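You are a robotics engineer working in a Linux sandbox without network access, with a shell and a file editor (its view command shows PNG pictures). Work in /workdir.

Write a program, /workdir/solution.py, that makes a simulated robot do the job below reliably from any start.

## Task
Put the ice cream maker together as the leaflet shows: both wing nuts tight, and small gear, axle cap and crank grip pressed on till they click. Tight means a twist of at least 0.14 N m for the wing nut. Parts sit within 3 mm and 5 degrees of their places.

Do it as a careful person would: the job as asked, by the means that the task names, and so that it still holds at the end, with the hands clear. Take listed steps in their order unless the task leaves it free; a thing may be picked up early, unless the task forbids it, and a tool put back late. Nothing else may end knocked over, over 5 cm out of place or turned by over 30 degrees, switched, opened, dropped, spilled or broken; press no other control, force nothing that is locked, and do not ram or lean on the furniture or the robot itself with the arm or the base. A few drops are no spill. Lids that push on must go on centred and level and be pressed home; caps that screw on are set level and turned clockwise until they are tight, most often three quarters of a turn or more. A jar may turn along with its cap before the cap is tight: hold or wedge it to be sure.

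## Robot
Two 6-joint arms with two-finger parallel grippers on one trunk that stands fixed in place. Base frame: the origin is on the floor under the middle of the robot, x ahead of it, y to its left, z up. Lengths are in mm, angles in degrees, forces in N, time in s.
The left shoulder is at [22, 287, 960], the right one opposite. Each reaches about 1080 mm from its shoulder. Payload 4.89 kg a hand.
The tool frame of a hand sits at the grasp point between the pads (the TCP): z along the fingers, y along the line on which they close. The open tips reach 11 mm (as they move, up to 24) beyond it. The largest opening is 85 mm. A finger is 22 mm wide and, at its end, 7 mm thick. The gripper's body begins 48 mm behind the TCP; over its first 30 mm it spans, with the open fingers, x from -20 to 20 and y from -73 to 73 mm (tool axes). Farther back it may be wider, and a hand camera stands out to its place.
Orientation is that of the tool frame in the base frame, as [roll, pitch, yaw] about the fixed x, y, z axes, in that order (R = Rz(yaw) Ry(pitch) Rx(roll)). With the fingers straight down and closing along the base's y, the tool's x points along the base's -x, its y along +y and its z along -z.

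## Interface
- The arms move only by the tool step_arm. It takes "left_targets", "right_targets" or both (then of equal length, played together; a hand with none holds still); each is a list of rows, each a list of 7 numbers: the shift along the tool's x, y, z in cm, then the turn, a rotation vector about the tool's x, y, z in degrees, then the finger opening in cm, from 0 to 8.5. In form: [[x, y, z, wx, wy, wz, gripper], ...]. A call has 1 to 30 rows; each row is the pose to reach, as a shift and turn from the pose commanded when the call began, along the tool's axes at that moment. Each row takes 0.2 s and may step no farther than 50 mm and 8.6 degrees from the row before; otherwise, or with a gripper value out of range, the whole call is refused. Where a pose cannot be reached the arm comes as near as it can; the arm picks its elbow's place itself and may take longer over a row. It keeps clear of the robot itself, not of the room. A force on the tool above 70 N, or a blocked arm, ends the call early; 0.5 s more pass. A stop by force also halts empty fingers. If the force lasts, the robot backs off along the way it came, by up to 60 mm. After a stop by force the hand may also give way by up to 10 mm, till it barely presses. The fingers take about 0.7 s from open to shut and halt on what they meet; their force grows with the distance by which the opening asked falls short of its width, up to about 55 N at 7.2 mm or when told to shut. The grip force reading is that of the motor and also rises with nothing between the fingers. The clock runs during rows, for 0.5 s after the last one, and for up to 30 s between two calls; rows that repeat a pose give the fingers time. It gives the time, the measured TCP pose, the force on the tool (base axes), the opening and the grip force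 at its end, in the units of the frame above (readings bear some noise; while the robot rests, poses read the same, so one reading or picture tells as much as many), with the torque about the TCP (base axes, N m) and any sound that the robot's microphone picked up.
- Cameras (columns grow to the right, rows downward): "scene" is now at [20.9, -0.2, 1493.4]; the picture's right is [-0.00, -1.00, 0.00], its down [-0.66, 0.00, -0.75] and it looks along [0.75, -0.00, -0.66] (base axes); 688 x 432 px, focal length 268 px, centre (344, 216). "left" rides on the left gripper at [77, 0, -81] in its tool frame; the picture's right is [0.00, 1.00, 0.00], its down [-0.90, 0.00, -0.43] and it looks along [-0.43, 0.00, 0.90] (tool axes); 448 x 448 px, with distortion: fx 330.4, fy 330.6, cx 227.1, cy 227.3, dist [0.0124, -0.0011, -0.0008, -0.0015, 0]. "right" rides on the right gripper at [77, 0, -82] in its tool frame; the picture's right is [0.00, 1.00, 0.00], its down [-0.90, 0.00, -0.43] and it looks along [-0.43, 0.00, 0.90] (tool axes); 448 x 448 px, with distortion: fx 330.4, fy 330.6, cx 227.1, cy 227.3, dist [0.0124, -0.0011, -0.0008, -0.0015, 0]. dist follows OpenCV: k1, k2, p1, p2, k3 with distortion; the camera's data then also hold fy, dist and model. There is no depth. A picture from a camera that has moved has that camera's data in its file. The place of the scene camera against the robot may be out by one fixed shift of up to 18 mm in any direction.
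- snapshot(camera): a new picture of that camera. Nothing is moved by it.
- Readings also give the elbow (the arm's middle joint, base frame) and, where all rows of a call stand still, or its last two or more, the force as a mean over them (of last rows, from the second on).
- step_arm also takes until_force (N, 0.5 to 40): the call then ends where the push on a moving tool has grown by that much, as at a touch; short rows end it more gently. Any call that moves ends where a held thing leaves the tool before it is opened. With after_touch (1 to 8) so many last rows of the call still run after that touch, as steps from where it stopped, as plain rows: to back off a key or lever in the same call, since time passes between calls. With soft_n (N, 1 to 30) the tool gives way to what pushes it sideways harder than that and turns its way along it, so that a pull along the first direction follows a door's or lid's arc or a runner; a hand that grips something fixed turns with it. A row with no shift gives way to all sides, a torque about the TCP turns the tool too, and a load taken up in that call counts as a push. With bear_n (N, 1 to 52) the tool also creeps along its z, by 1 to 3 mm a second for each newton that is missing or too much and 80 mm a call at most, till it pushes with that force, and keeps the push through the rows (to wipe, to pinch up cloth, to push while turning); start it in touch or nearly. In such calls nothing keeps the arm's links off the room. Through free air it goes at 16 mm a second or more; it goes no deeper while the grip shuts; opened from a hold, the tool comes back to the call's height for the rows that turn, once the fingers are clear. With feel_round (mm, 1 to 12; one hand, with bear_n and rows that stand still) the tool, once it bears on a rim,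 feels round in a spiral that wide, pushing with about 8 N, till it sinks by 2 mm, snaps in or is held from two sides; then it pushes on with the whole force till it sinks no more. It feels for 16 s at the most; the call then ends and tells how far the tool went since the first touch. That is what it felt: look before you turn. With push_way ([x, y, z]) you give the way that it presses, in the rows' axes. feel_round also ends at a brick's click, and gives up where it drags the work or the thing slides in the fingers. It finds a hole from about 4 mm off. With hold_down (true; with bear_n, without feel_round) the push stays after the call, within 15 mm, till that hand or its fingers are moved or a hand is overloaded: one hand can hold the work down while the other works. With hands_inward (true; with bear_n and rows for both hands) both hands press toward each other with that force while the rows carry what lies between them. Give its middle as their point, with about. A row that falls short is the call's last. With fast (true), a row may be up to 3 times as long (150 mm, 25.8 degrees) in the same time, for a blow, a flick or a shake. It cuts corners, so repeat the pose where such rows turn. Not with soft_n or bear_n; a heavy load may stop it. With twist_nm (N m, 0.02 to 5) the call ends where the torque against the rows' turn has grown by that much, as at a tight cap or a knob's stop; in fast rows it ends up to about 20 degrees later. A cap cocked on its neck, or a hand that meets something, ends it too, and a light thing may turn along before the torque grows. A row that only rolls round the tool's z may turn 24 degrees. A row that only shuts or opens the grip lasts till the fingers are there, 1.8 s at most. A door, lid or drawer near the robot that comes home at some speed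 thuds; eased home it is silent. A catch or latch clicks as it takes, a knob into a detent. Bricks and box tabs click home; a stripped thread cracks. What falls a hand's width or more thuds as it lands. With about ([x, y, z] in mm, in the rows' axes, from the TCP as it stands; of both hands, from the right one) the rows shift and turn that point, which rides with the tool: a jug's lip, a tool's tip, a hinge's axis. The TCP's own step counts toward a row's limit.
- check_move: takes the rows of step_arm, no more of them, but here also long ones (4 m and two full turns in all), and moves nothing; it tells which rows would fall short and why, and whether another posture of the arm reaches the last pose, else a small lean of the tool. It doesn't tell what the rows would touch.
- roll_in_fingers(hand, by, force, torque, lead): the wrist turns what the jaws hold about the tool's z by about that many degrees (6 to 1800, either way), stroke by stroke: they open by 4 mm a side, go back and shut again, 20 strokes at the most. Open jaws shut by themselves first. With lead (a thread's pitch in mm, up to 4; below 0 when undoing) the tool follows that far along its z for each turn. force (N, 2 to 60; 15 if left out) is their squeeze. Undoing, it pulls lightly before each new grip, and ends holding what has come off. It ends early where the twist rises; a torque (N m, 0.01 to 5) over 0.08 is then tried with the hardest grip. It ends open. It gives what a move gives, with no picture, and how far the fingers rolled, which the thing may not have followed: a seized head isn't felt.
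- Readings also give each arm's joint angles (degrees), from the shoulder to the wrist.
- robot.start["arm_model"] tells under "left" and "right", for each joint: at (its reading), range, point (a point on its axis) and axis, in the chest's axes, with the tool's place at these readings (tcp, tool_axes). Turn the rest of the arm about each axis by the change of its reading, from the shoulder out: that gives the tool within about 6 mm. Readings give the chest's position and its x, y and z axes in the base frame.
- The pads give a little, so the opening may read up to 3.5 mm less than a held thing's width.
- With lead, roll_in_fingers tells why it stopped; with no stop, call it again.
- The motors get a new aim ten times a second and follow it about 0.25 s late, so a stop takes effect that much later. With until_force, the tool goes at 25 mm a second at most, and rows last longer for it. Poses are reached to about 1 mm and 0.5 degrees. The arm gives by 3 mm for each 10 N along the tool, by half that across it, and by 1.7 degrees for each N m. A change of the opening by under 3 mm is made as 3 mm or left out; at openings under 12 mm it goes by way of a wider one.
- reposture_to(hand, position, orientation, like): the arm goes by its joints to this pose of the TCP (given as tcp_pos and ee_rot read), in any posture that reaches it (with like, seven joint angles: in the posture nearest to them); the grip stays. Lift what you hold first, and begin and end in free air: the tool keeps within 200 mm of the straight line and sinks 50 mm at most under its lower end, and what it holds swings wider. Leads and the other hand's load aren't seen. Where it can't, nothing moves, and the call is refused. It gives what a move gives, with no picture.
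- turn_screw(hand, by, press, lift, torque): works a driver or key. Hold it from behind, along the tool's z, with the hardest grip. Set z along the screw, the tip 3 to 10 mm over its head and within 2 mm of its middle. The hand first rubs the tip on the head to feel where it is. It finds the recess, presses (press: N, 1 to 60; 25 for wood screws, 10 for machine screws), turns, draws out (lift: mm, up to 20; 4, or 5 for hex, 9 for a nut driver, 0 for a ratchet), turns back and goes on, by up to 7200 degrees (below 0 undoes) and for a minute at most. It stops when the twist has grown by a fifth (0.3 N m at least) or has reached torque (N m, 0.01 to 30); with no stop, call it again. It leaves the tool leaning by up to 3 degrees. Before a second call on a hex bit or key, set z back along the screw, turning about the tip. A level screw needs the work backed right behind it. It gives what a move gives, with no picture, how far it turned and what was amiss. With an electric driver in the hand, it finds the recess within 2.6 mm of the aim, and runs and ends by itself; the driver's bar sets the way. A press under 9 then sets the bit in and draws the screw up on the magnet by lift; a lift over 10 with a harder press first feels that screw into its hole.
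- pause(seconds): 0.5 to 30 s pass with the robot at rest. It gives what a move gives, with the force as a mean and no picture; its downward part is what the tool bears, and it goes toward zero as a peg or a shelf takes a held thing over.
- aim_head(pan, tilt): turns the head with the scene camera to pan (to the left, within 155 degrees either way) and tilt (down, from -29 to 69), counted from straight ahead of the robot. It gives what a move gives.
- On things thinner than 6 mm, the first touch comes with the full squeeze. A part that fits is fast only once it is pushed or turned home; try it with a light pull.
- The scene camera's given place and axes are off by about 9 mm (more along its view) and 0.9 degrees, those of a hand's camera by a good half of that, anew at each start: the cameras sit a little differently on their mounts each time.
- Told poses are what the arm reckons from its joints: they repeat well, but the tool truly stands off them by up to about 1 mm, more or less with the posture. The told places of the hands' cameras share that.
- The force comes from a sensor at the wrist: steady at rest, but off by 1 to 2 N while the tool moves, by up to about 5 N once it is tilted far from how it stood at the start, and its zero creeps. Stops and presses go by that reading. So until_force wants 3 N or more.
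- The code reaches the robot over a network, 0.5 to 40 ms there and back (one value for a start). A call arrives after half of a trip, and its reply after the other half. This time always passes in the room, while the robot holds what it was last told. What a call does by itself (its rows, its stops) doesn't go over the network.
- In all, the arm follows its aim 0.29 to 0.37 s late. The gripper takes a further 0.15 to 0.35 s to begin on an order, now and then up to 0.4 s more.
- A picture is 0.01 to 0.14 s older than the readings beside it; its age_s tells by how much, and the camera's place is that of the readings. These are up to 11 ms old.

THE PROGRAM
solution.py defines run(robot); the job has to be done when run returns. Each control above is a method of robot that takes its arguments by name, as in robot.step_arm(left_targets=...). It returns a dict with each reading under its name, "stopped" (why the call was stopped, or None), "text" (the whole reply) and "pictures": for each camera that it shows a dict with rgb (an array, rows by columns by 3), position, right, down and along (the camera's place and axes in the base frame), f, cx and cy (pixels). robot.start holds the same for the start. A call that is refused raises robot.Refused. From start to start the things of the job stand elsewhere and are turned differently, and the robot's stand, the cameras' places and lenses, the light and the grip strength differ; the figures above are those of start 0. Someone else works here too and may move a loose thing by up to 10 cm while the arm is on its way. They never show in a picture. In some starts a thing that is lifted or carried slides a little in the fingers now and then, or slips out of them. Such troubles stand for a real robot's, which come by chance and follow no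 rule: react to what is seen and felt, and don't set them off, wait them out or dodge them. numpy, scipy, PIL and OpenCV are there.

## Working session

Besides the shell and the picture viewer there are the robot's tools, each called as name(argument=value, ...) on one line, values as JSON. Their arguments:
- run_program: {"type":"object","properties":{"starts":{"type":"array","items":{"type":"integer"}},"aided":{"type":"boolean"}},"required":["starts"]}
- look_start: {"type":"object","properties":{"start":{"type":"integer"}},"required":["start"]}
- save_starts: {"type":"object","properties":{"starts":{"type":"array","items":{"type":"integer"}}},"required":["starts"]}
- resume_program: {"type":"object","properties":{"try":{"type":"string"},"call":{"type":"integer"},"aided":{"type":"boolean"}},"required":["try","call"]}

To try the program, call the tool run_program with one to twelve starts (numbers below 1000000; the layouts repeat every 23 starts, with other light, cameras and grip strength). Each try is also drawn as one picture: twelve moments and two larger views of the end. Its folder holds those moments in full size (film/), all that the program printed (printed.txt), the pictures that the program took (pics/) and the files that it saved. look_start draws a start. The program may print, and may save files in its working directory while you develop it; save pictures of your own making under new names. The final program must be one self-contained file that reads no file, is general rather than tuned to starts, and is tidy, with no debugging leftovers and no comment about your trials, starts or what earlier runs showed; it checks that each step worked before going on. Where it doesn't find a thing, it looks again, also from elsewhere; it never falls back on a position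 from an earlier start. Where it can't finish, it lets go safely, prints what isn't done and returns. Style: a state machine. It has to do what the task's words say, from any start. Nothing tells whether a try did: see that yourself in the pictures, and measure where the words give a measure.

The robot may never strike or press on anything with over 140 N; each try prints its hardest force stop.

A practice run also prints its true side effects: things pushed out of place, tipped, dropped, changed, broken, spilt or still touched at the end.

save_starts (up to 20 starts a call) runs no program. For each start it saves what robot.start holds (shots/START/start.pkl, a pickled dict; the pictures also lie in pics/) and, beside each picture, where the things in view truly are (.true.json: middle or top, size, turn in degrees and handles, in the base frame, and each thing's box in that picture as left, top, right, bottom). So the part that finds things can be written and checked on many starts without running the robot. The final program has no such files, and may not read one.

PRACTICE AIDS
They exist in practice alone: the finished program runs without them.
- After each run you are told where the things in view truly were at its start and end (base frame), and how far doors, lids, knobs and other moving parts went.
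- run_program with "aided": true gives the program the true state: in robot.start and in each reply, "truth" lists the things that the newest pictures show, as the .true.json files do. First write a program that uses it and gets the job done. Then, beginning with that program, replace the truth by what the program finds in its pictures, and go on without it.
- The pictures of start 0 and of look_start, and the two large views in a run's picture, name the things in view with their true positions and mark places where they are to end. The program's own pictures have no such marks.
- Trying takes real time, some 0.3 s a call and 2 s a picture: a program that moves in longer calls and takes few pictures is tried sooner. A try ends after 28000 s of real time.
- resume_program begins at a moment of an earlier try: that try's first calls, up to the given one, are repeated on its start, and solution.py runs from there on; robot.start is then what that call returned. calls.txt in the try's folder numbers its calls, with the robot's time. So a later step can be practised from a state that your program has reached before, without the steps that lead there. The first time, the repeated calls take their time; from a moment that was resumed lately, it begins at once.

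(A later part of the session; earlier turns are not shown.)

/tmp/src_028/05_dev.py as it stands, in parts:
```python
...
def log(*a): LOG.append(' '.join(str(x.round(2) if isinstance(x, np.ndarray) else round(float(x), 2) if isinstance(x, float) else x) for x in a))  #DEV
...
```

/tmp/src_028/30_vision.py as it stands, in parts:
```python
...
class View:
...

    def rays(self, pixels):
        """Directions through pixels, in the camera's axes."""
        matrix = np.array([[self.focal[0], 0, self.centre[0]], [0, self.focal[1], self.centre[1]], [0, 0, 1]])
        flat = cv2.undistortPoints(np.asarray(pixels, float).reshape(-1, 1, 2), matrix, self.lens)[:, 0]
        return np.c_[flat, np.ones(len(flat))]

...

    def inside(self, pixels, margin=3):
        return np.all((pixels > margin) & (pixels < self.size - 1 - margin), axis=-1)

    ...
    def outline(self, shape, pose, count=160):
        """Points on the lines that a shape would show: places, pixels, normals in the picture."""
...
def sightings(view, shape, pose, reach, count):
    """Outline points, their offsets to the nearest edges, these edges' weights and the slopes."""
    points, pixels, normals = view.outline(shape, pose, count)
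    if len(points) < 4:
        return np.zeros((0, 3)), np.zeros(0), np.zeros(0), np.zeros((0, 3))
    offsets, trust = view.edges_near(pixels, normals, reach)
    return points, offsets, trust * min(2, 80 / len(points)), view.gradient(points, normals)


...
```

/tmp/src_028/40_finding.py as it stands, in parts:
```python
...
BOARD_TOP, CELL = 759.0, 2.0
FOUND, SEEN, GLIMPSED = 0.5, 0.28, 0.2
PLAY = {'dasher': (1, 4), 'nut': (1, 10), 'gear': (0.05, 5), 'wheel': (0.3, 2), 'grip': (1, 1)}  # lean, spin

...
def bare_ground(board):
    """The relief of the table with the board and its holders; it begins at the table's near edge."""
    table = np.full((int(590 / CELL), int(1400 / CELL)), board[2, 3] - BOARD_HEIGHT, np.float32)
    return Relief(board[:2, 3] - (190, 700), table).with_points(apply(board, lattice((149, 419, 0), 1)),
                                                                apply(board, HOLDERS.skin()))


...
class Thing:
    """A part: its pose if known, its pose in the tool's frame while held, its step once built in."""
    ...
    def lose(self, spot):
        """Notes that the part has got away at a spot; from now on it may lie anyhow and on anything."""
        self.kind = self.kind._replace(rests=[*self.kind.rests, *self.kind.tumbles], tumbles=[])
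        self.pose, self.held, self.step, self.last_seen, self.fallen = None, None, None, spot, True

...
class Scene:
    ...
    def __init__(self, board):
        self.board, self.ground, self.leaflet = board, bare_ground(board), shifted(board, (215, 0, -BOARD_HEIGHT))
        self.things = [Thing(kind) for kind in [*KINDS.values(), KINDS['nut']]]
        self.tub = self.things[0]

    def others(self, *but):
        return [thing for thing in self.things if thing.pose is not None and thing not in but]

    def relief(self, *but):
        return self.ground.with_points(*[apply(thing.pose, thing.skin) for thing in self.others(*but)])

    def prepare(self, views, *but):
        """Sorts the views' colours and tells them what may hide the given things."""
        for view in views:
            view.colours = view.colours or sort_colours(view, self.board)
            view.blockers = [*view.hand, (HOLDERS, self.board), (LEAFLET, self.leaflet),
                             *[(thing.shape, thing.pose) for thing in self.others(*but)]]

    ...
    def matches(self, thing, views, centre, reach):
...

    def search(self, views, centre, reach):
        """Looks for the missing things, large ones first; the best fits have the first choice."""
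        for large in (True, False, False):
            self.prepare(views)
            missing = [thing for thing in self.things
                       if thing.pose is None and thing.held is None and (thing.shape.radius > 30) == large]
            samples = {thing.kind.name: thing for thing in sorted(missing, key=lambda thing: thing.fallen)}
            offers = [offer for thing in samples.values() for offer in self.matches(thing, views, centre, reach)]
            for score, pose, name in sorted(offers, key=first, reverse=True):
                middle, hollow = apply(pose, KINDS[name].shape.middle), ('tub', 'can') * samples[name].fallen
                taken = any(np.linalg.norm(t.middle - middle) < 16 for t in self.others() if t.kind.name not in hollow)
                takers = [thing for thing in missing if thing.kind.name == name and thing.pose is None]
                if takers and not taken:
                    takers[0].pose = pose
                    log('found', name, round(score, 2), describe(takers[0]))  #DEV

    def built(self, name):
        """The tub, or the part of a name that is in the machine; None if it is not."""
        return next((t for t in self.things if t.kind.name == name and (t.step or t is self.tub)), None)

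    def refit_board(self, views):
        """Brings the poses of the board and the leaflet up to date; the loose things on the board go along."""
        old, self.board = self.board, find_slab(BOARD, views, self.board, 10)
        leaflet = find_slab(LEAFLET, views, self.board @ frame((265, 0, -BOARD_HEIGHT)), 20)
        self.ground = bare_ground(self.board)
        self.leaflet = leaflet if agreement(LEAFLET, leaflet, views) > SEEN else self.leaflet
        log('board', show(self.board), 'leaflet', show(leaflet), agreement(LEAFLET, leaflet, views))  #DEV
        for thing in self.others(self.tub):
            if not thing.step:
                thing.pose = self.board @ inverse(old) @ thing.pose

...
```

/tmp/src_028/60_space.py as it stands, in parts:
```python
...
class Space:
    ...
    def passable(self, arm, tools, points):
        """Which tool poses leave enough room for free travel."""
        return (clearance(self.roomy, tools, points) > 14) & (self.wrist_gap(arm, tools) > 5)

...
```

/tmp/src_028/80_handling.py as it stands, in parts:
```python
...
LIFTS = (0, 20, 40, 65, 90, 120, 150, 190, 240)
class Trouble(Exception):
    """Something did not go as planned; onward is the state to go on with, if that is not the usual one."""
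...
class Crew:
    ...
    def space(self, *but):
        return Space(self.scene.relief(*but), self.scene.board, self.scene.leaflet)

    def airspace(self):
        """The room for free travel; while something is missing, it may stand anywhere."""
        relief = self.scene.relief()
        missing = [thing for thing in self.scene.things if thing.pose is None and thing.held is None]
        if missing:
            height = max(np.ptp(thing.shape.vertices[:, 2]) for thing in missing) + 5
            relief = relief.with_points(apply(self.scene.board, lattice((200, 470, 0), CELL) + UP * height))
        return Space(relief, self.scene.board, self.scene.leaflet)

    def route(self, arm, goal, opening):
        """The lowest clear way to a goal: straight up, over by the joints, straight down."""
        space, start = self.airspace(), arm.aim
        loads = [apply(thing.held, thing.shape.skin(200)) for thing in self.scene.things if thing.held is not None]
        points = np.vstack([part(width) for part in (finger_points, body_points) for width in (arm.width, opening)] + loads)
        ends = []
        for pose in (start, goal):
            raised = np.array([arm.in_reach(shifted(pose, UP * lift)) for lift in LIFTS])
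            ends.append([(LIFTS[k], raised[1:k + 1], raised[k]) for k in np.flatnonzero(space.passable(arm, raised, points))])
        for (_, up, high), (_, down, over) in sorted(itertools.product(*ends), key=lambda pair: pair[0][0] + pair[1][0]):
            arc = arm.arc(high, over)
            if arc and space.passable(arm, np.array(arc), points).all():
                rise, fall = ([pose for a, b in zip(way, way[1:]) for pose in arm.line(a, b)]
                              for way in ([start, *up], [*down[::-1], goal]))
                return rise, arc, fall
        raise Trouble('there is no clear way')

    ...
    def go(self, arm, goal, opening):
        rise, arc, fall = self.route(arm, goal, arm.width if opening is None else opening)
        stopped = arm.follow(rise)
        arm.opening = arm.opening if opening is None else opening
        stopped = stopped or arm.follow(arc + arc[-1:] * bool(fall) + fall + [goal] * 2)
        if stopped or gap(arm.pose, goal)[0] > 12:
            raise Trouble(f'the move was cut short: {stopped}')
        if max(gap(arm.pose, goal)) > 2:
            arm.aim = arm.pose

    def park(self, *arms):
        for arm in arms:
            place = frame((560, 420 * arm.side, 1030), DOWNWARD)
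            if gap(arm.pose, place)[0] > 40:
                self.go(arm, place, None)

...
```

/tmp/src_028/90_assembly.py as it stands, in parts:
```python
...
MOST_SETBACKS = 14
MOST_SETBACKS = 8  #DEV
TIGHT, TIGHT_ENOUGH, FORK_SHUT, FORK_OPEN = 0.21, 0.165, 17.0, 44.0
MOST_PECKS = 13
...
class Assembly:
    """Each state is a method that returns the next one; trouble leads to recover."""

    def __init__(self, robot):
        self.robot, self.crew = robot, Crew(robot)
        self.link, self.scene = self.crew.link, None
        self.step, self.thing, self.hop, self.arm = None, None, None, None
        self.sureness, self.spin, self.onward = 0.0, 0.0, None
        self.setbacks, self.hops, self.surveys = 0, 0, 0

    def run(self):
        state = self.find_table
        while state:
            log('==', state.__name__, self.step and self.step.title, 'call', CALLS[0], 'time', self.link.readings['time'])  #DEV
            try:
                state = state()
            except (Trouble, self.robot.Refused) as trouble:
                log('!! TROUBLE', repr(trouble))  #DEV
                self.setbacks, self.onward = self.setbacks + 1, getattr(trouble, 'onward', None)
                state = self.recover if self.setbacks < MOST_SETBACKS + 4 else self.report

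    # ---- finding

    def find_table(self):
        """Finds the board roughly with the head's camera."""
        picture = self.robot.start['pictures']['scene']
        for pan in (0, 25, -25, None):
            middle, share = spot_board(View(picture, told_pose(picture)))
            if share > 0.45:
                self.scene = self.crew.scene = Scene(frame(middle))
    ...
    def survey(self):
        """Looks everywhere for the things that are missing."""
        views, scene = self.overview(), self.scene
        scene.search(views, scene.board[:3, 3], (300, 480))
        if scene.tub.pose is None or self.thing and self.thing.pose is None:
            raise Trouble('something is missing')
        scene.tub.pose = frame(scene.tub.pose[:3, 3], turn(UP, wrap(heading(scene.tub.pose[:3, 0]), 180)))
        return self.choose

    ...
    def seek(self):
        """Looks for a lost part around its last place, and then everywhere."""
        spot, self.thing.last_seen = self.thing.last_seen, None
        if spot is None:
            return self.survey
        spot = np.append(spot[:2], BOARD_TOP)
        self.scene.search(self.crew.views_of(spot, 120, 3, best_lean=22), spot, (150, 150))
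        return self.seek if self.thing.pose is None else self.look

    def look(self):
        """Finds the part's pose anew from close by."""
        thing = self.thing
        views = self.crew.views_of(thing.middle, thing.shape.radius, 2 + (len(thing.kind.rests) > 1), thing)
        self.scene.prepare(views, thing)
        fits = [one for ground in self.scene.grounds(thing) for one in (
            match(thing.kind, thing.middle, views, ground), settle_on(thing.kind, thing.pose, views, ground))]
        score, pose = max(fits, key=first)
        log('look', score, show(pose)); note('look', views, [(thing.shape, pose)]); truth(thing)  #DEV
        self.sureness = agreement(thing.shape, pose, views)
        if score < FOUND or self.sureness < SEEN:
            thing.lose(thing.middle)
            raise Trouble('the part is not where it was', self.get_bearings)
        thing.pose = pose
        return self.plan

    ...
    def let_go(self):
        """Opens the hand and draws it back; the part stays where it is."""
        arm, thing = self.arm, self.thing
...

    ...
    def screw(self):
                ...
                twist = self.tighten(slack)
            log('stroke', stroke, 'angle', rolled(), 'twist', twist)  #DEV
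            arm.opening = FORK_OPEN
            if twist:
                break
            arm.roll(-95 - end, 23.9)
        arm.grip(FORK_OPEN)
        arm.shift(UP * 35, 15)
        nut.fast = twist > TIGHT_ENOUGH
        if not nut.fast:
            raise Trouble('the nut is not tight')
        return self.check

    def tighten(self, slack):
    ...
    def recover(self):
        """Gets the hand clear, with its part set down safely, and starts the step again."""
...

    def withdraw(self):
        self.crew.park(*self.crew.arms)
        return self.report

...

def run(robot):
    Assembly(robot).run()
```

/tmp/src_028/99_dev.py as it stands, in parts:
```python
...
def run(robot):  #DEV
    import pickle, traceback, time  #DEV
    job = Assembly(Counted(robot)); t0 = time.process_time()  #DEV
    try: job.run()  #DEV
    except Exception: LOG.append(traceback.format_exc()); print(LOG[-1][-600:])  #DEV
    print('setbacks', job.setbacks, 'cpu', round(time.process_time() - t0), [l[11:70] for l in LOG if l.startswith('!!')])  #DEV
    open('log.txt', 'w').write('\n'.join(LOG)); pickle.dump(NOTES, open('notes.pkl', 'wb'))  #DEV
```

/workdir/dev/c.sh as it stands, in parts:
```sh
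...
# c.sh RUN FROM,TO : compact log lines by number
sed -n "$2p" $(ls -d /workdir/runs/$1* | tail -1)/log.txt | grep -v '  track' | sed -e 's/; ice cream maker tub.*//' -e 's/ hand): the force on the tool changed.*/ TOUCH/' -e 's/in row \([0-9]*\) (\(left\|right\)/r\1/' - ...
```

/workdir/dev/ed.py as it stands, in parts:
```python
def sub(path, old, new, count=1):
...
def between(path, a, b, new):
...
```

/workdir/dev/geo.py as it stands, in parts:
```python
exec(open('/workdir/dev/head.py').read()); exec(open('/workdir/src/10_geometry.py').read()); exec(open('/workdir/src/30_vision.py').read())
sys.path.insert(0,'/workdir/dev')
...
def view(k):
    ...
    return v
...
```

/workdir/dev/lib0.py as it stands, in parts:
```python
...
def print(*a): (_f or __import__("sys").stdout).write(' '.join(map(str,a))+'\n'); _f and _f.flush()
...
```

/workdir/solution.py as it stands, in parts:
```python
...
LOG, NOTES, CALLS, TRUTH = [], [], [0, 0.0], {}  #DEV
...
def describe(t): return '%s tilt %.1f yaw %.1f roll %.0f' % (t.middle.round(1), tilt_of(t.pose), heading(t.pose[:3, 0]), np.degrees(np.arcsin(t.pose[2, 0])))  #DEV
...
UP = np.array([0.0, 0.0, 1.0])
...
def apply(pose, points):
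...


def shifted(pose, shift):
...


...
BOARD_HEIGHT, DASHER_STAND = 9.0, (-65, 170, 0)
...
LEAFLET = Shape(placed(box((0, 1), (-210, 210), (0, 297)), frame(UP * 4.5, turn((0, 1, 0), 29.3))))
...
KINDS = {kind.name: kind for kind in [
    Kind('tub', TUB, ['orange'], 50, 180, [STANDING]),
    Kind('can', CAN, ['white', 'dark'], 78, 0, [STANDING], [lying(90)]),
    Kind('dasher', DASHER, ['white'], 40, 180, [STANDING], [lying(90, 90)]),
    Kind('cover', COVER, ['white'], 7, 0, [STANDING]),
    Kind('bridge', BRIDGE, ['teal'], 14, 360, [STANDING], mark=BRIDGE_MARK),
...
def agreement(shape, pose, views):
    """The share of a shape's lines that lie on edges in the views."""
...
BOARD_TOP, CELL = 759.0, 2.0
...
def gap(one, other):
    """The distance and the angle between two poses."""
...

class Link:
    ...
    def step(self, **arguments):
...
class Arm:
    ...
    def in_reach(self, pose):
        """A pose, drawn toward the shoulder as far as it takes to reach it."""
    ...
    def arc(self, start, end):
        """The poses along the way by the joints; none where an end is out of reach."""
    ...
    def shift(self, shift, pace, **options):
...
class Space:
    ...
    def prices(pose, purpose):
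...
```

```bash
cd /workdir && sed -n '255,600p' runs/028_start139/log.txt | grep -v '^    \. \|track\|stroke\|peck\|push\|^machine\|  base\|^held' | sed -e 's/; ice cream maker tub.*//' | cut -c1-170 | head -90
```

```text
== choose left wing nut call 162 time 348.4
== look left wing nut call 162 time 348.4
look 0.11 [707.3 338.5 768.9] tilt 120.3 yaw -154.4 #39
    truth wing nut [696.0, 52.0, 766.0] yaw -154.0 tilt 90 z [754.0, 777.0]; wing nut [711.0, 327.0, 768.0] yaw 178.0 tilt 0 z [759.0, 777.0]
!! TROUBLE Trouble('the part is not where it was')
== recover left wing nut call 170 time 362.5
== get_bearings left wing nut call 171 time 366.1
board [792.2 -21.8 758.7] tilt 0.0 yaw 0.6 leaflet [1030.9   58.1  749.7] tilt 0.0 yaw -1.0 0.29
== choose left wing nut call 200 time 406.3
== look left wing nut call 200 time 406.3
look 0.94 [700.1  44.  765.9] tilt 90.9 yaw -153.6 #42
    truth wing nut [696.0, 52.0, 766.0] yaw -154.0 tilt 90 z [754.0, 777.0]; wing nut [711.0, 327.0, 768.0] yaw 178.0 tilt 0 z [759.0, 777.0]
== plan left wing nut call 208 time 424.9
plan [696.1  52.  765.7] tilt 90.9 yaw -153.6 roll 16 8.32 left w 9.2 lean 16.51 to [706.2  40.9 761.5] tilt 24.0 yaw 150.0
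== pick left wing nut call 208 time 424.9
ready 0.62 of 0.64 [ 0.2 -0.   0.2] tilt 0.7 yaw 0.0 #43
    truth wing nut [696.0, 52.0, 766.0] yaw -154.0 tilt 90 z [754.0, 777.0]; wing nut [711.0, 327.0, 768.0] yaw 178.0 tilt 0 z [759.0, 777.0]
== set_down left wing nut call 213 time 441.4
!! TROUBLE Trouble('the move was cut short: stopped in row 3 (left hand): the held thing left the tool; the commanded pose is now the measured one')
== recover left wing nut call 214 time 442.7
== choose left wing nut call 216 time 446.6
== seek left wing nut call 216 time 446.6
  offer nut 0.91 0.61 [684.  44. 766.] [683.9  43.6 758.8] tilt 0.0 yaw 74.3 #44
  offer nut 0.56 0.38 [720. 112. 791.] [729.8 105.9 775.6] tilt 90.9 yaw -129.5 #45
  offer nut 0.48 0.31 [720. 174. 785.] [729.6 176.7 772.9] tilt 73.0 yaw -124.0 #46
  offer nut 0.56 0.39 [716. 108. 772.] [729.8 106.3 775.7] tilt 91.3 yaw -126.8 #47
  offer nut 0.49 0.33 [720. 168. 766.] [722.8 177.9 761.4] tilt 12.3 yaw 39.6 #48
  offer nut 0.91 0.61 [684.  44. 766.] [683.9  43.6 758.8] tilt 0.0 yaw 74.3 #49
  offer nut 0.56 0.38 [720. 112. 791.] [729.8 105.9 775.6] tilt 90.9 yaw -129.5 #50
  offer nut 0.48 0.31 [720. 174. 785.] [729.6 176.7 772.9] tilt 73.0 yaw -124.0 #51
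  offer nut 0.56 0.39 [716. 108. 772.] [729.8 106.3 775.7] tilt 91.3 yaw -126.8 #52
  offer nut 0.49 0.33 [720. 168. 766.] [722.8 177.9 761.4] tilt 12.3 yaw 39.6 #53
found nut 0.91 [683.9  43.6 767.8] tilt 0.0 yaw 74.3 roll -0
found nut 0.56 [722.9 112.  775.5] tilt 91.3 yaw -126.8 roll -64
== look left wing nut call 223 time 456.8
look 0.43 [730.6 109.7 772.8] tilt 84.1 yaw -140.3 #54
    truth wing nut [683.0, 43.0, 768.0] yaw -106.0 tilt 0 z [759.0, 777.0]; wing nut [711.0, 327.0, 768.0] yaw 178.0 tilt 0 z [759.0, 777.0]
!! TROUBLE Trouble('the part is not where it was')
== recover left wing nut call 229 time 495.5
== get_bearings left wing nut call 230 time 506.0
board [792.2 -22.  758.7] tilt 0.0 yaw 0.5 leaflet [1039.9   56.3  749.9] tilt 0.0 yaw 2.0 0.57
== choose left wing nut call 259 time 545.5
== look left wing nut call 259 time 545.5
look 0.89 [683.9  43.5 759.1] tilt 0.0 yaw 74.6 #56
    truth wing nut [683.0, 43.0, 768.0] yaw -106.0 tilt 0 z [759.0, 777.0]; wing nut [711.0, 327.0, 768.0] yaw 178.0 tilt 0 z [759.0, 777.0]
== plan left wing nut call 267 time 564.0
plan [683.9  43.5 768.1] tilt 0.0 yaw 74.6 roll 0 1.67 left w 14 lean 0.01 to None
== pick left wing nut call 267 time 564.0
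ready 0.57 of 0.61 [ 0.3 -0.   0. ] tilt 0.1 yaw 0.0 #57
    truth wing nut [683.0, 43.0, 768.0] yaw -106.0 tilt 0 z [759.0, 777.0]; wing nut [711.0, 327.0, 768.0] yaw 178.0 tilt 0 z [759.0, 777.0]
== line_up left wing nut call 272 time 576.3
    truth wing nut [842.0, 53.0, 906.0] yaw -90.0 tilt 0 z [897.0, 915.0]; wing nut [711.0, 327.0, 768.0] yaw 178.0 tilt 0 z [759.0, 777.0]
== insert left wing nut call 275 time 580.4
seated 123.81 of 123
== check left wing nut call 280 time 588.9
check 0.65 off [-0.49  0.33  7.06] tilt 0.58 yaw -90.58 #62
    truth wing nut [842.0, 53.0, 891.0] yaw -90.0 tilt 0 z [882.0, 900.0]; wing nut [711.0, 327.0, 768.0] yaw 178.0 tilt 0 z [759.0, 777.0]
== screw left wing nut call 284 time 593.7
screw lean 0.0 loose 10
== check left wing nut call 319 time 698.7
check 0.66 off [-0.47  0.1   0.42] tilt 0.38 yaw -6.98 #66
    truth wing nut [843.0, 53.0, 885.0] yaw 173.0 tilt 0 z [876.0, 894.0]; wing nut [711.0, 327.0, 768.0] yaw 178.0 tilt 0 z [759.0, 777.0]
== choose left wing nut call 323 time 703.5
== seek right wing nut call 323 time 703.5
  offer nut 0.44 0.28 [723. 178. 790.] [718.9 179.4 783.7] tilt 141.8 yaw 36.0 #67
  offer nut 0.53 0.35 [721. 116. 798.] [726.8 122.4 768.3] tilt 84.0 yaw -5.6 #68
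  offer nut 0.44 0.28 [717. 118. 779.] [716.8 119.  774.8] tilt 89.1 yaw 62.5 #69
  offer nut 0.56 0.38 [723. 170. 771.] [732.4 174.8 773.8] tilt 85.2 yaw -130.9 #70
  offer nut 0.56 0.42 [729. 126. 766.] [725.4 120.4 759.6] tilt 72.7 yaw 36.8 #71
  offer nut 0.44 0.28 [723. 178. 790.] [718.9 179.4 783.7] tilt 141.8 yaw 36.0 #72
  offer nut 0.53 0.35 [721. 116. 798.] [726.8 122.4 768.3] tilt 84.0 yaw -5.6 #73
  offer nut 0.44 0.28 [717. 118. 779.] [716.8 119.  774.8] tilt 89.1 yaw 62.5 #74
  offer nut 0.56 0.38 [723. 170. 771.] [732.4 174.8 773.8] tilt 85.2 yaw -130.9 #75
  offer nut 0.53 0.44 [831.  60. 886.] [823.3  58.  770.6] tilt 49.8 yaw 47.2 #76
found nut 0.56 [725.6 111.8 762.2] tilt 72.7 yaw 36.8 roll 62
== look right wing nut call 330 time 716.0
look 0.34 [735.8 115.  771. ] tilt 91.9 yaw -99.7 #77
    truth wing nut [711.0, 327.0, 768.0] yaw 178.0 tilt 0 z [759.0, 777.0]
!! TROUBLE Trouble('the part is not where it was')
== recover right wing nut call 337 time 757.5
== get_bearings right wing nut call 338 time 766.3
board [792.2 -21.8 758.7] tilt 0.0 yaw 0.6 leaflet [1040.1   56.9  749.7] tilt 0.0 yaw 1.9 0.62
== choose right wing nut call 367 time 804.9
== seek right wing nut call 367 time 804.9
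  offer nut 0.39 0.26 [724. 114. 798.] [728.3 121.1 776.5] tilt 113.5 yaw -39.7 #79
  offer nut 0.44 0.29 [722. 174. 780.] [730.3 173.  770.5] tilt 91.7 yaw -149.5 #80
  offer nut 0.5 0.33 [724. 108. 778.] [729.8 104.1 771.1] tilt 74.0 yaw -178.2 #81
  offer nut 0.36 0.27 [724. 146. 770.] [726.5 141.8 769.6] tilt 141.2 yaw -130.3 #82
  offer nut 0.41 0.28 [718. 180. 798.] [722.6 178.1 760.6] tilt 8.7 yaw 52.7 #83
  offer nut 0.39 0.26 [724. 114. 798.] [728.3 121.1 776.5] tilt 113.5 yaw -39.7 #84
```

```bash
cd /workdir && python3 - <<'E'
import glob,re
for f in sorted(glob.glob('runs/02[5-8]_*/log.txt')):
    L=open(f).read().split('\n'); state=''; ns=0
    for i,l in enumerate(L):
        if l.startswith('== '): state=l.split()[1]; ns+= state=='choose'
        if l.startswith('found') and ns:
            w=l.split(); name=w[1]; p=[float(x) for x in re.findall(r'-?\d+\.?\d*',l[l.index('['):])[:3]]
            # truth
            best=None
            for m in L[i:i+400]:
                if m.startswith('    truth') and name in m.split('; ice')[0]:
                    cs=re.findall(r'\[(-?\d+\.?\d*), (-?\d+\.?\d*), (-?\d+\.?\d*)\]',m.split('; ice')[0])
                    if cs: best=min(sum((float(a)-b)**2 for a,b in zip(c,p))**.5 for c in cs); break
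            print(f[5:17],state,name,w[2],[round(x) for x in p],'tilt',w[-5],'err',None if best is None else round(best))
E
```

```text
025_start115 seek nut 0.68 [976, 90, 757] tilt 91.1 err 1
025_start115 seek bush 0.88 [875, 162, 767] tilt 0.0 err 1
025_start115 seek wheel 0.89 [790, -204, 774] tilt 0.1 err 1
025_start115 seek wheel 0.85 [790, -204, 774] tilt 0.3 err 1
025_start117 seek can 0.74 [946, 31, 798] tilt 0.0 err 1
025_start117 seek bridge 0.85 [930, -354, 786] tilt 4.7 err 1
025_start117 seek bridge 0.84 [928, -353, 787] tilt 4.9 err 0
025_start118 seek dasher 0.75 [873, 92, 764] tilt 89.9 err 1
025_start120 seek cover 0.91 [888, 276, 770] tilt 0.1 err 1
025_start123 seek wheel 0.91 [755, -56, 774] tilt 0.0 err 1
025_start124 seek bush 0.9 [808, 197, 768] tilt 0.0 err 1
025_start124 seek grip 0.83 [875, -342, 770] tilt 84.5 err 0
025_start126 seek bush 0.96 [938, 201, 767] tilt 0.0 err 1
025_start126 seek bush 0.76 [939, 281, 771] tilt 90.1 err 1
025_start129 seek wheel 0.81 [736, -145, 774] tilt 0.0 err 1
025_start130 seek nut 0.83 [722, 385, 764] tilt 121.2 err 2
025_start130 seek nut 0.77 [742, 93, 767] tilt 0.0 err 1
025_start136 seek bush 0.88 [757, 386, 768] tilt 0.0 err 1
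026_start139 seek nut 0.95 [696, 54, 766] tilt 89.6 err 1
026_start139 seek nut 0.5 [726, 180, 763] tilt 55.2 err 130
026_start139 seek nut 0.95 [698, 331, 768] tilt 0.0 err 1
026_start139 seek bush 0.91 [854, 386, 767] tilt 0.0 err 1
026_start144 seek cover 0.88 [901, 407, 769] tilt 0.1 err 1
026_start150 seek nut 0.8 [937, 121, 766] tilt 90.1 err 1
026_start154 seek cover 0.89 [890, 104, 770] tilt 0.1 err 1
026_start154 seek nut 0.89 [863, 150, 766] tilt 92.2 err 1
026_start155 seek nut 0.87 [778, 23, 768] tilt 0.0 err 1
026_start156 seek can 0.82 [802, 326, 799] tilt 0.0 err 1
026_start160 seek cap 0.88 [758, -176, 767] tilt 0.0 err 1
027_start139 seek cap 0.88 [746, -353, 767] tilt 0.0 err 1
027_start139 seek grip 0.7 [1014, -58, 760] tilt 84.0 err 1
027_start142 seek can 0.83 [779, 183, 799] tilt 0.3 err 1
027_start154 seek nut 0.93 [705, 9, 768] tilt 0.0 err 1
027_start154 seek cap 0.83 [702, -251, 767] tilt 0.0 err 1
027_start155 seek cover 1.06 [869, 48, 770] tilt 0.0 err 1
027_start161 seek nut 0.85 [962, 76, 757] tilt 90.3 err 0
027_start161 seek nut 0.78 [962, 70, 757] tilt 90.1 err 1
027_start161 seek wheel 1.07 [802, -183, 775] tilt 0.0 err 1
027_start164 seek bridge 1.1 [943, -272, 788] tilt 10.1 err 1
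027_start165 seek can 0.8 [794, 121, 797] tilt 0.2 err 1
027_start168 seek can 0.65 [890, 163, 798] tilt 0.1 err 2
027_start168 seek nut 0.85 [887, 218, 765] tilt 121.0 err 1
027_start168 seek gear 0.7 [854, -160, 764] tilt 0.0 err 1
028_start139 seek can 0.78 [809, 178, 798] tilt 0.1 err 1
028_start139 seek nut 0.91 [684, 44, 768] tilt 0.0 err 1
028_start139 seek nut 0.56 [723, 112, 776] tilt 91.3 err 80
028_start139 seek nut 0.56 [726, 112, 762] tilt 72.7 err 216
028_start139 seek nut 0.65 [862, 42, 772] tilt 76.7 err 116
028_start139 survey nut 0.93 [712, 327, 768] tilt 0.0 err 1
028_start154 seek dasher 0.77 [725, 119, 820] tilt 0.3 err 1
028_start164 seek nut 0.86 [800, 268, 768] tilt 0.0 err 1
028_start164 seek nut 0.89 [870, 263, 768] tilt 0.0 err 1
028_start164 seek bush 0.8 [743, -118, 767] tilt 180.0 err 0
028_start170 seek cover 0.94 [838, 272, 769] tilt 0.0 err 1
028_start170 seek nut 0.77 [701, 26, 768] tilt 0.0 err 1
028_start171 seek nut 0.77 [955, 400, 758] tilt 92.2 err 1
028_start171 seek wheel 1.11 [772, -73, 774] tilt 0.0 err 2
028_start172 seek bush 0.85 [947, 386, 767] tilt 0.0 err 1
028_start173 seek nut 0.9 [879, -116, 769] tilt 0.0 err 1
028_start173 seek gear 0.88 [882, -349, 765] tilt 0.0 err 1
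028_start175 seek spacer 0.68 [901, 190, 763] tilt 0.0 err 1
028_start175 seek wheel 0.89 [793, -115, 774] tilt 0.7 err 2
028_start175 seek grip 0.82 [888, -32, 769] tilt 82.9 err 1
028_start175 seek grip 0.79 [759, -76, 770] tilt 85.4 err 2
028_start176 seek gear 0.8 [894, -225, 763] tilt 0.0 err 2
```

```bash
cd /workdir && python3 - <<'E'
exec(open('/workdir/dev/ed.py').read())
sub('40_finding.py', "FOUND, SEEN, GLIMPSED = 0.5, 0.28, 0.2\n", "SURE, FOUND = 0.66, 0.5  # merits of a fit, from its edges and colours\nSEEN, GLIMPSED = 0.28, 0.2  # agreements of its edges alone\n")
sub('40_finding.py', '''        self.board, self.ground, self.leaflet = board, bare_ground(board), shifted(board, (215, 0, -BOARD_HEIGHT))
        self.things = [Thing(kind) for kind in [*KINDS.values(), KINDS['nut']]]
        self.tub = self.things[0]
''', '''        self.board, self.ground, self.leaflet = board, bare_ground(board), shifted(board, (215, 0, -BOARD_HEIGHT))
        self.things = [Thing(kind) for kind in [*KINDS.values(), KINDS['nut']]]
        self.tub, self.false_leads = self.things[0], []
''')
between('40_finding.py', '    def search(', '    def built(', '''    def search(self, views, centre, reach, least):
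        """Looks for the missing things, large ones first; the best fits over a least merit have the first choice."""
        for large in (True, False, False):
            self.prepare(views)
            missing = [thing for thing in self.missing() if (thing.shape.radius > 30) == large]
            samples = {thing.kind.name: thing for thing in sorted(missing, key=lambda thing: thing.fallen)}
            offers = [offer for thing in samples.values() for offer in self.matches(thing, views, centre, reach)]
            for score, pose, name in sorted(offers, key=first, reverse=True):
                middle, hollow = apply(pose, KINDS[name].shape.middle), ('tub', 'can') * samples[name].fallen
                taken = any(np.linalg.norm(t.middle - middle) < 16 for t in self.others() if t.kind.name not in hollow)
                suspect = any(np.linalg.norm(lead - middle) < 25 for lead in self.false_leads)
                takers = [thing for thing in missing if thing.kind.name == name and thing.pose is None]
                if takers and not taken and score > (SURE if suspect else least):
                    takers[0].pose = pose
                    log('found', name, round(score, 2), describe(takers[0]))  #DEV

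''')
sub('40_finding.py', '''    def relief(self, *but):''', '''    def missing(self):
        return [thing for thing in self.things if thing.pose is None and thing.held is None]

    def relief(self, *but):''')
sub('40_finding.py', '''        self.leaflet = leaflet if agreement(LEAFLET, leaflet, views) > SEEN else self.leaflet
''', '''        self.leaflet = max(self.leaflet, leaflet, key=lambda pose: agreement(LEAFLET, pose, views))
''')
sub('80_handling.py', '''        relief = self.scene.relief()
        missing = [thing for thing in self.scene.things if thing.pose is None and thing.held is None]
        if missing:
''', '''        relief = self.scene.relief()
        if missing := self.scene.missing():
''')
sub('90_assembly.py', "(300, 480))", "(300, 480), FOUND)")
sub('90_assembly.py', "spot, (150, 150))", "spot, (150, 150), SURE)")
sub('90_assembly.py', '''            thing.lose(thing.middle)
            raise Trouble('the part is not where it was', self.get_bearings)''', '''            self.scene.false_leads.append(thing.middle)
            thing.lose(thing.middle)
            raise Trouble('the part is not where it was', self.get_bearings)''')
E
python3 dev/build.py final; python3 -m pyflakes solution.py 2>&1 | head; awk 'length>120{print FILENAME": "FNR": "length}' solution.py; grep -n "" solution.py | awk -F: '{l=$0; sub(/^[0-9]*:/,"",l); if (length(l)>120) print $1": "l}'; python3 - <<'E'
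import ast,re,collections
s=open('/workdir/solution.py').read(); t=ast.parse(s)
names=collections.Counter(re.findall(r'[A-Za-z_]\w*',s))
for n in ast.walk(t):
    if isinstance(n,(ast.FunctionDef,ast.ClassDef)) and names[n.name]<2: print('unused',n.name)
    if isinstance(n,ast.Name) and isinstance(n.ctx,ast.Store) and names[n.id]<2: print('unused var',n.id)
    if isinstance(n,ast.Attribute) and isinstance(n.ctx,ast.Store) and names[n.attr]<2: print('unused attr',n.attr)
for f in ast.walk(t):
    if isinstance(f,ast.FunctionDef):
        st={x.id for x in ast.walk(f) if isinstance(x,ast.Name) and isinstance(x.ctx,ast.Store)}|{a.arg for a in f.args.args}
        ld={x.id for x in ast.walk(f) if isinstance(x,ast.Name) and isinstance(x.ctx,ast.Load)}
        if st-ld-{'_','self'}: print(f.name,st-ld)
E
```

```text
1953 lines
python3.13: No module named pyflakes
solution.py: 1162: 122
solution.py: 1410: 124
solution.py: 1414: 126
solution.py: 1415: 121
1162:         prices = np.where(gaps > 1 - sink, 0.4 * np.clip(1 - gaps / 2, 0, 1) + 3 * np.maximum(1 - gaps, 0) / sink, np.inf)
1410:         points = np.vstack([part(width) for part in (finger_points, body_points) for width in (arm.width, opening)] + loads)
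1414:             ends.append([(LIFTS[k], raised[1:k + 1], raised[k]) for k in np.flatnonzero(space.passable(arm, raised, points))])
1415:         for (_, up, high), (_, down, over) in sorted(itertools.product(*ends), key=lambda pair: pair[0][0] + pair[1][0]):
unused on_level
slide {'pixels'}
```

```bash
cd /workdir && grep -n "\.rays(\|on_level" src/*.py | cut -c1-140; python3 - <<'E'
exec(open('/workdir/dev/ed.py').read())
between('30_vision.py', '    def rays(self, pixels):', '    def inside(', '')
sub('30_vision.py', '''        points, pixels, normals = view.outline(shape, pose, count)
        if len(points) < 4:
            continue''', '''        points, _, normals = view.outline(shape, pose, count)
        if len(points) < 4:
            continue''')
sub('60_space.py', '''        prices = np.where(gaps > 1 - sink, 0.4 * np.clip(1 - gaps / 2, 0, 1) + 3 * np.maximum(1 - gaps, 0) / sink, np.inf)
''', '''        prices = 0.4 * np.clip(1 - gaps / 2, 0, 1) + 3 * np.maximum(1 - gaps, 0) / sink
        prices[gaps <= 1 - sink] = np.inf
''')
between('80_handling.py', '        points = np.vstack([part(width)', '            arc = arm.arc(high, over)', '''        hand = [part(width) for part in (finger_points, body_points) for width in (arm.width, opening)]
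        points, ends = np.vstack(hand + loads), []
        for pose in (start, goal):
            raised = np.array([arm.in_reach(shifted(pose, UP * lift)) for lift in LIFTS])
            clear = np.flatnonzero(space.passable(arm, raised, points))
            ends.append([(LIFTS[k], raised[1:k + 1], raised[k]) for k in clear])
        for (_, up, high), (_, down, over) in sorted(itertools.product(*ends), key=lambda two: two[0][0] + two[1][0]):
''')
sub('80_handling.py', '''        if stopped or gap(arm.pose, goal)[0] > 12:
            raise Trouble(f'the move was cut short: {stopped}')
''', '''        if stopped and 'left the tool' in stopped:
            raise Trouble('the part has slipped out of the hand')
        if stopped or gap(arm.pose, goal)[0] > 12:
            raise Trouble('the move was cut short')
''')
between('90_assembly.py', '            except (Trouble, self.robot.Refused) as trouble:', '    # ---- finding', '''            except Exception as trouble:
                log('!! TROUBLE', repr(trouble), '' if isinstance(trouble, Trouble) else __import__('traceback').format_exc())  #DEV
                print(f'Setback ({self.step.title if self.step else "survey"}): {trouble}')
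                self.setbacks, self.onward = self.setbacks + 1, getattr(trouble, 'onward', None)
                spare = MOST_SETBACKS + 3 - self.setbacks
                state = self.recover if spare > 0 else self.give_up if spare == 0 else self.report

''')
sub('90_assembly.py', '"""Each state is a method that returns the next one; trouble leads to recover."""', '"""Each state is a method that returns the next one; trouble of any kind leads to recover."""')
sub('90_assembly.py', '''        nut.fast = twist > TIGHT_ENOUGH
        if not nut.fast:
            raise Trouble('the nut is not tight')
''', '''        nut.fast = twist > TIGHT_ENOUGH
        if not nut.fast:
            raise Trouble('the nut is not tight')
        print(f'The {self.step.title} is tight: {twist:.2f} N m.')
''')
between('90_assembly.py', '    def withdraw(self):', 'def run(robot):', '''    def give_up(self):
        """When even recovering fails: lowers what the hand holds till it rests on something, and lets go."""
        if self.thing and self.thing.held is not None:
            self.arm.shift(UP * (BOARD_TOP - self.arm.pose[2, 3]), 5, until_force=5)
            self.let_go()
        return self.withdraw

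    def withdraw(self):
        self.crew.park(*self.crew.arms)
        return self.report

    def report(self):
        undone = ', '.join(step.title for step in self.undone())
        print(f'Not done: {undone}.' if undone else 'The ice cream maker is put together.')
        return None


''')
sub('90_assembly.py', "MOST_SETBACKS = 8  #DEV\n", "")
sub('99_dev.py', "    print('setbacks', job.setbacks, 'cpu', round(time.process_time() - t0), [l[11:70] for l in LOG if l.startswith('!!')])  #DEV\n", "")
E
python3 dev/build.py final; awk 'length>120{print FILENAME": "FNR": "length}' solution.py; grep -n "DEV\|log(\|note(\|truth\|TRUTH\|CALLS" solution.py; python3 dev/build.py; python3 dev/dry.py 5 2>&1 | tail
```

```text
src/30_vision.py:51:    def on_level(self, pixels, height):
src/30_vision.py:53:        rays = self.rays(pixels) @ self.pose[:3, :3].T
1956 lines
590:    red, green, blue = np.moveaxis(np.log(colours / (view.rgb.mean((0, 1)) + 10)), -1, 0)
599:    logs = np.log(view.smooth + 8)
2004 lines
The left wing nut is tight: 0.30 N m.
The right wing nut is tight: 0.30 N m.
The ice cream maker is put together.
5 time 752.7 calls 411 cpu 29 hops 14 []
```

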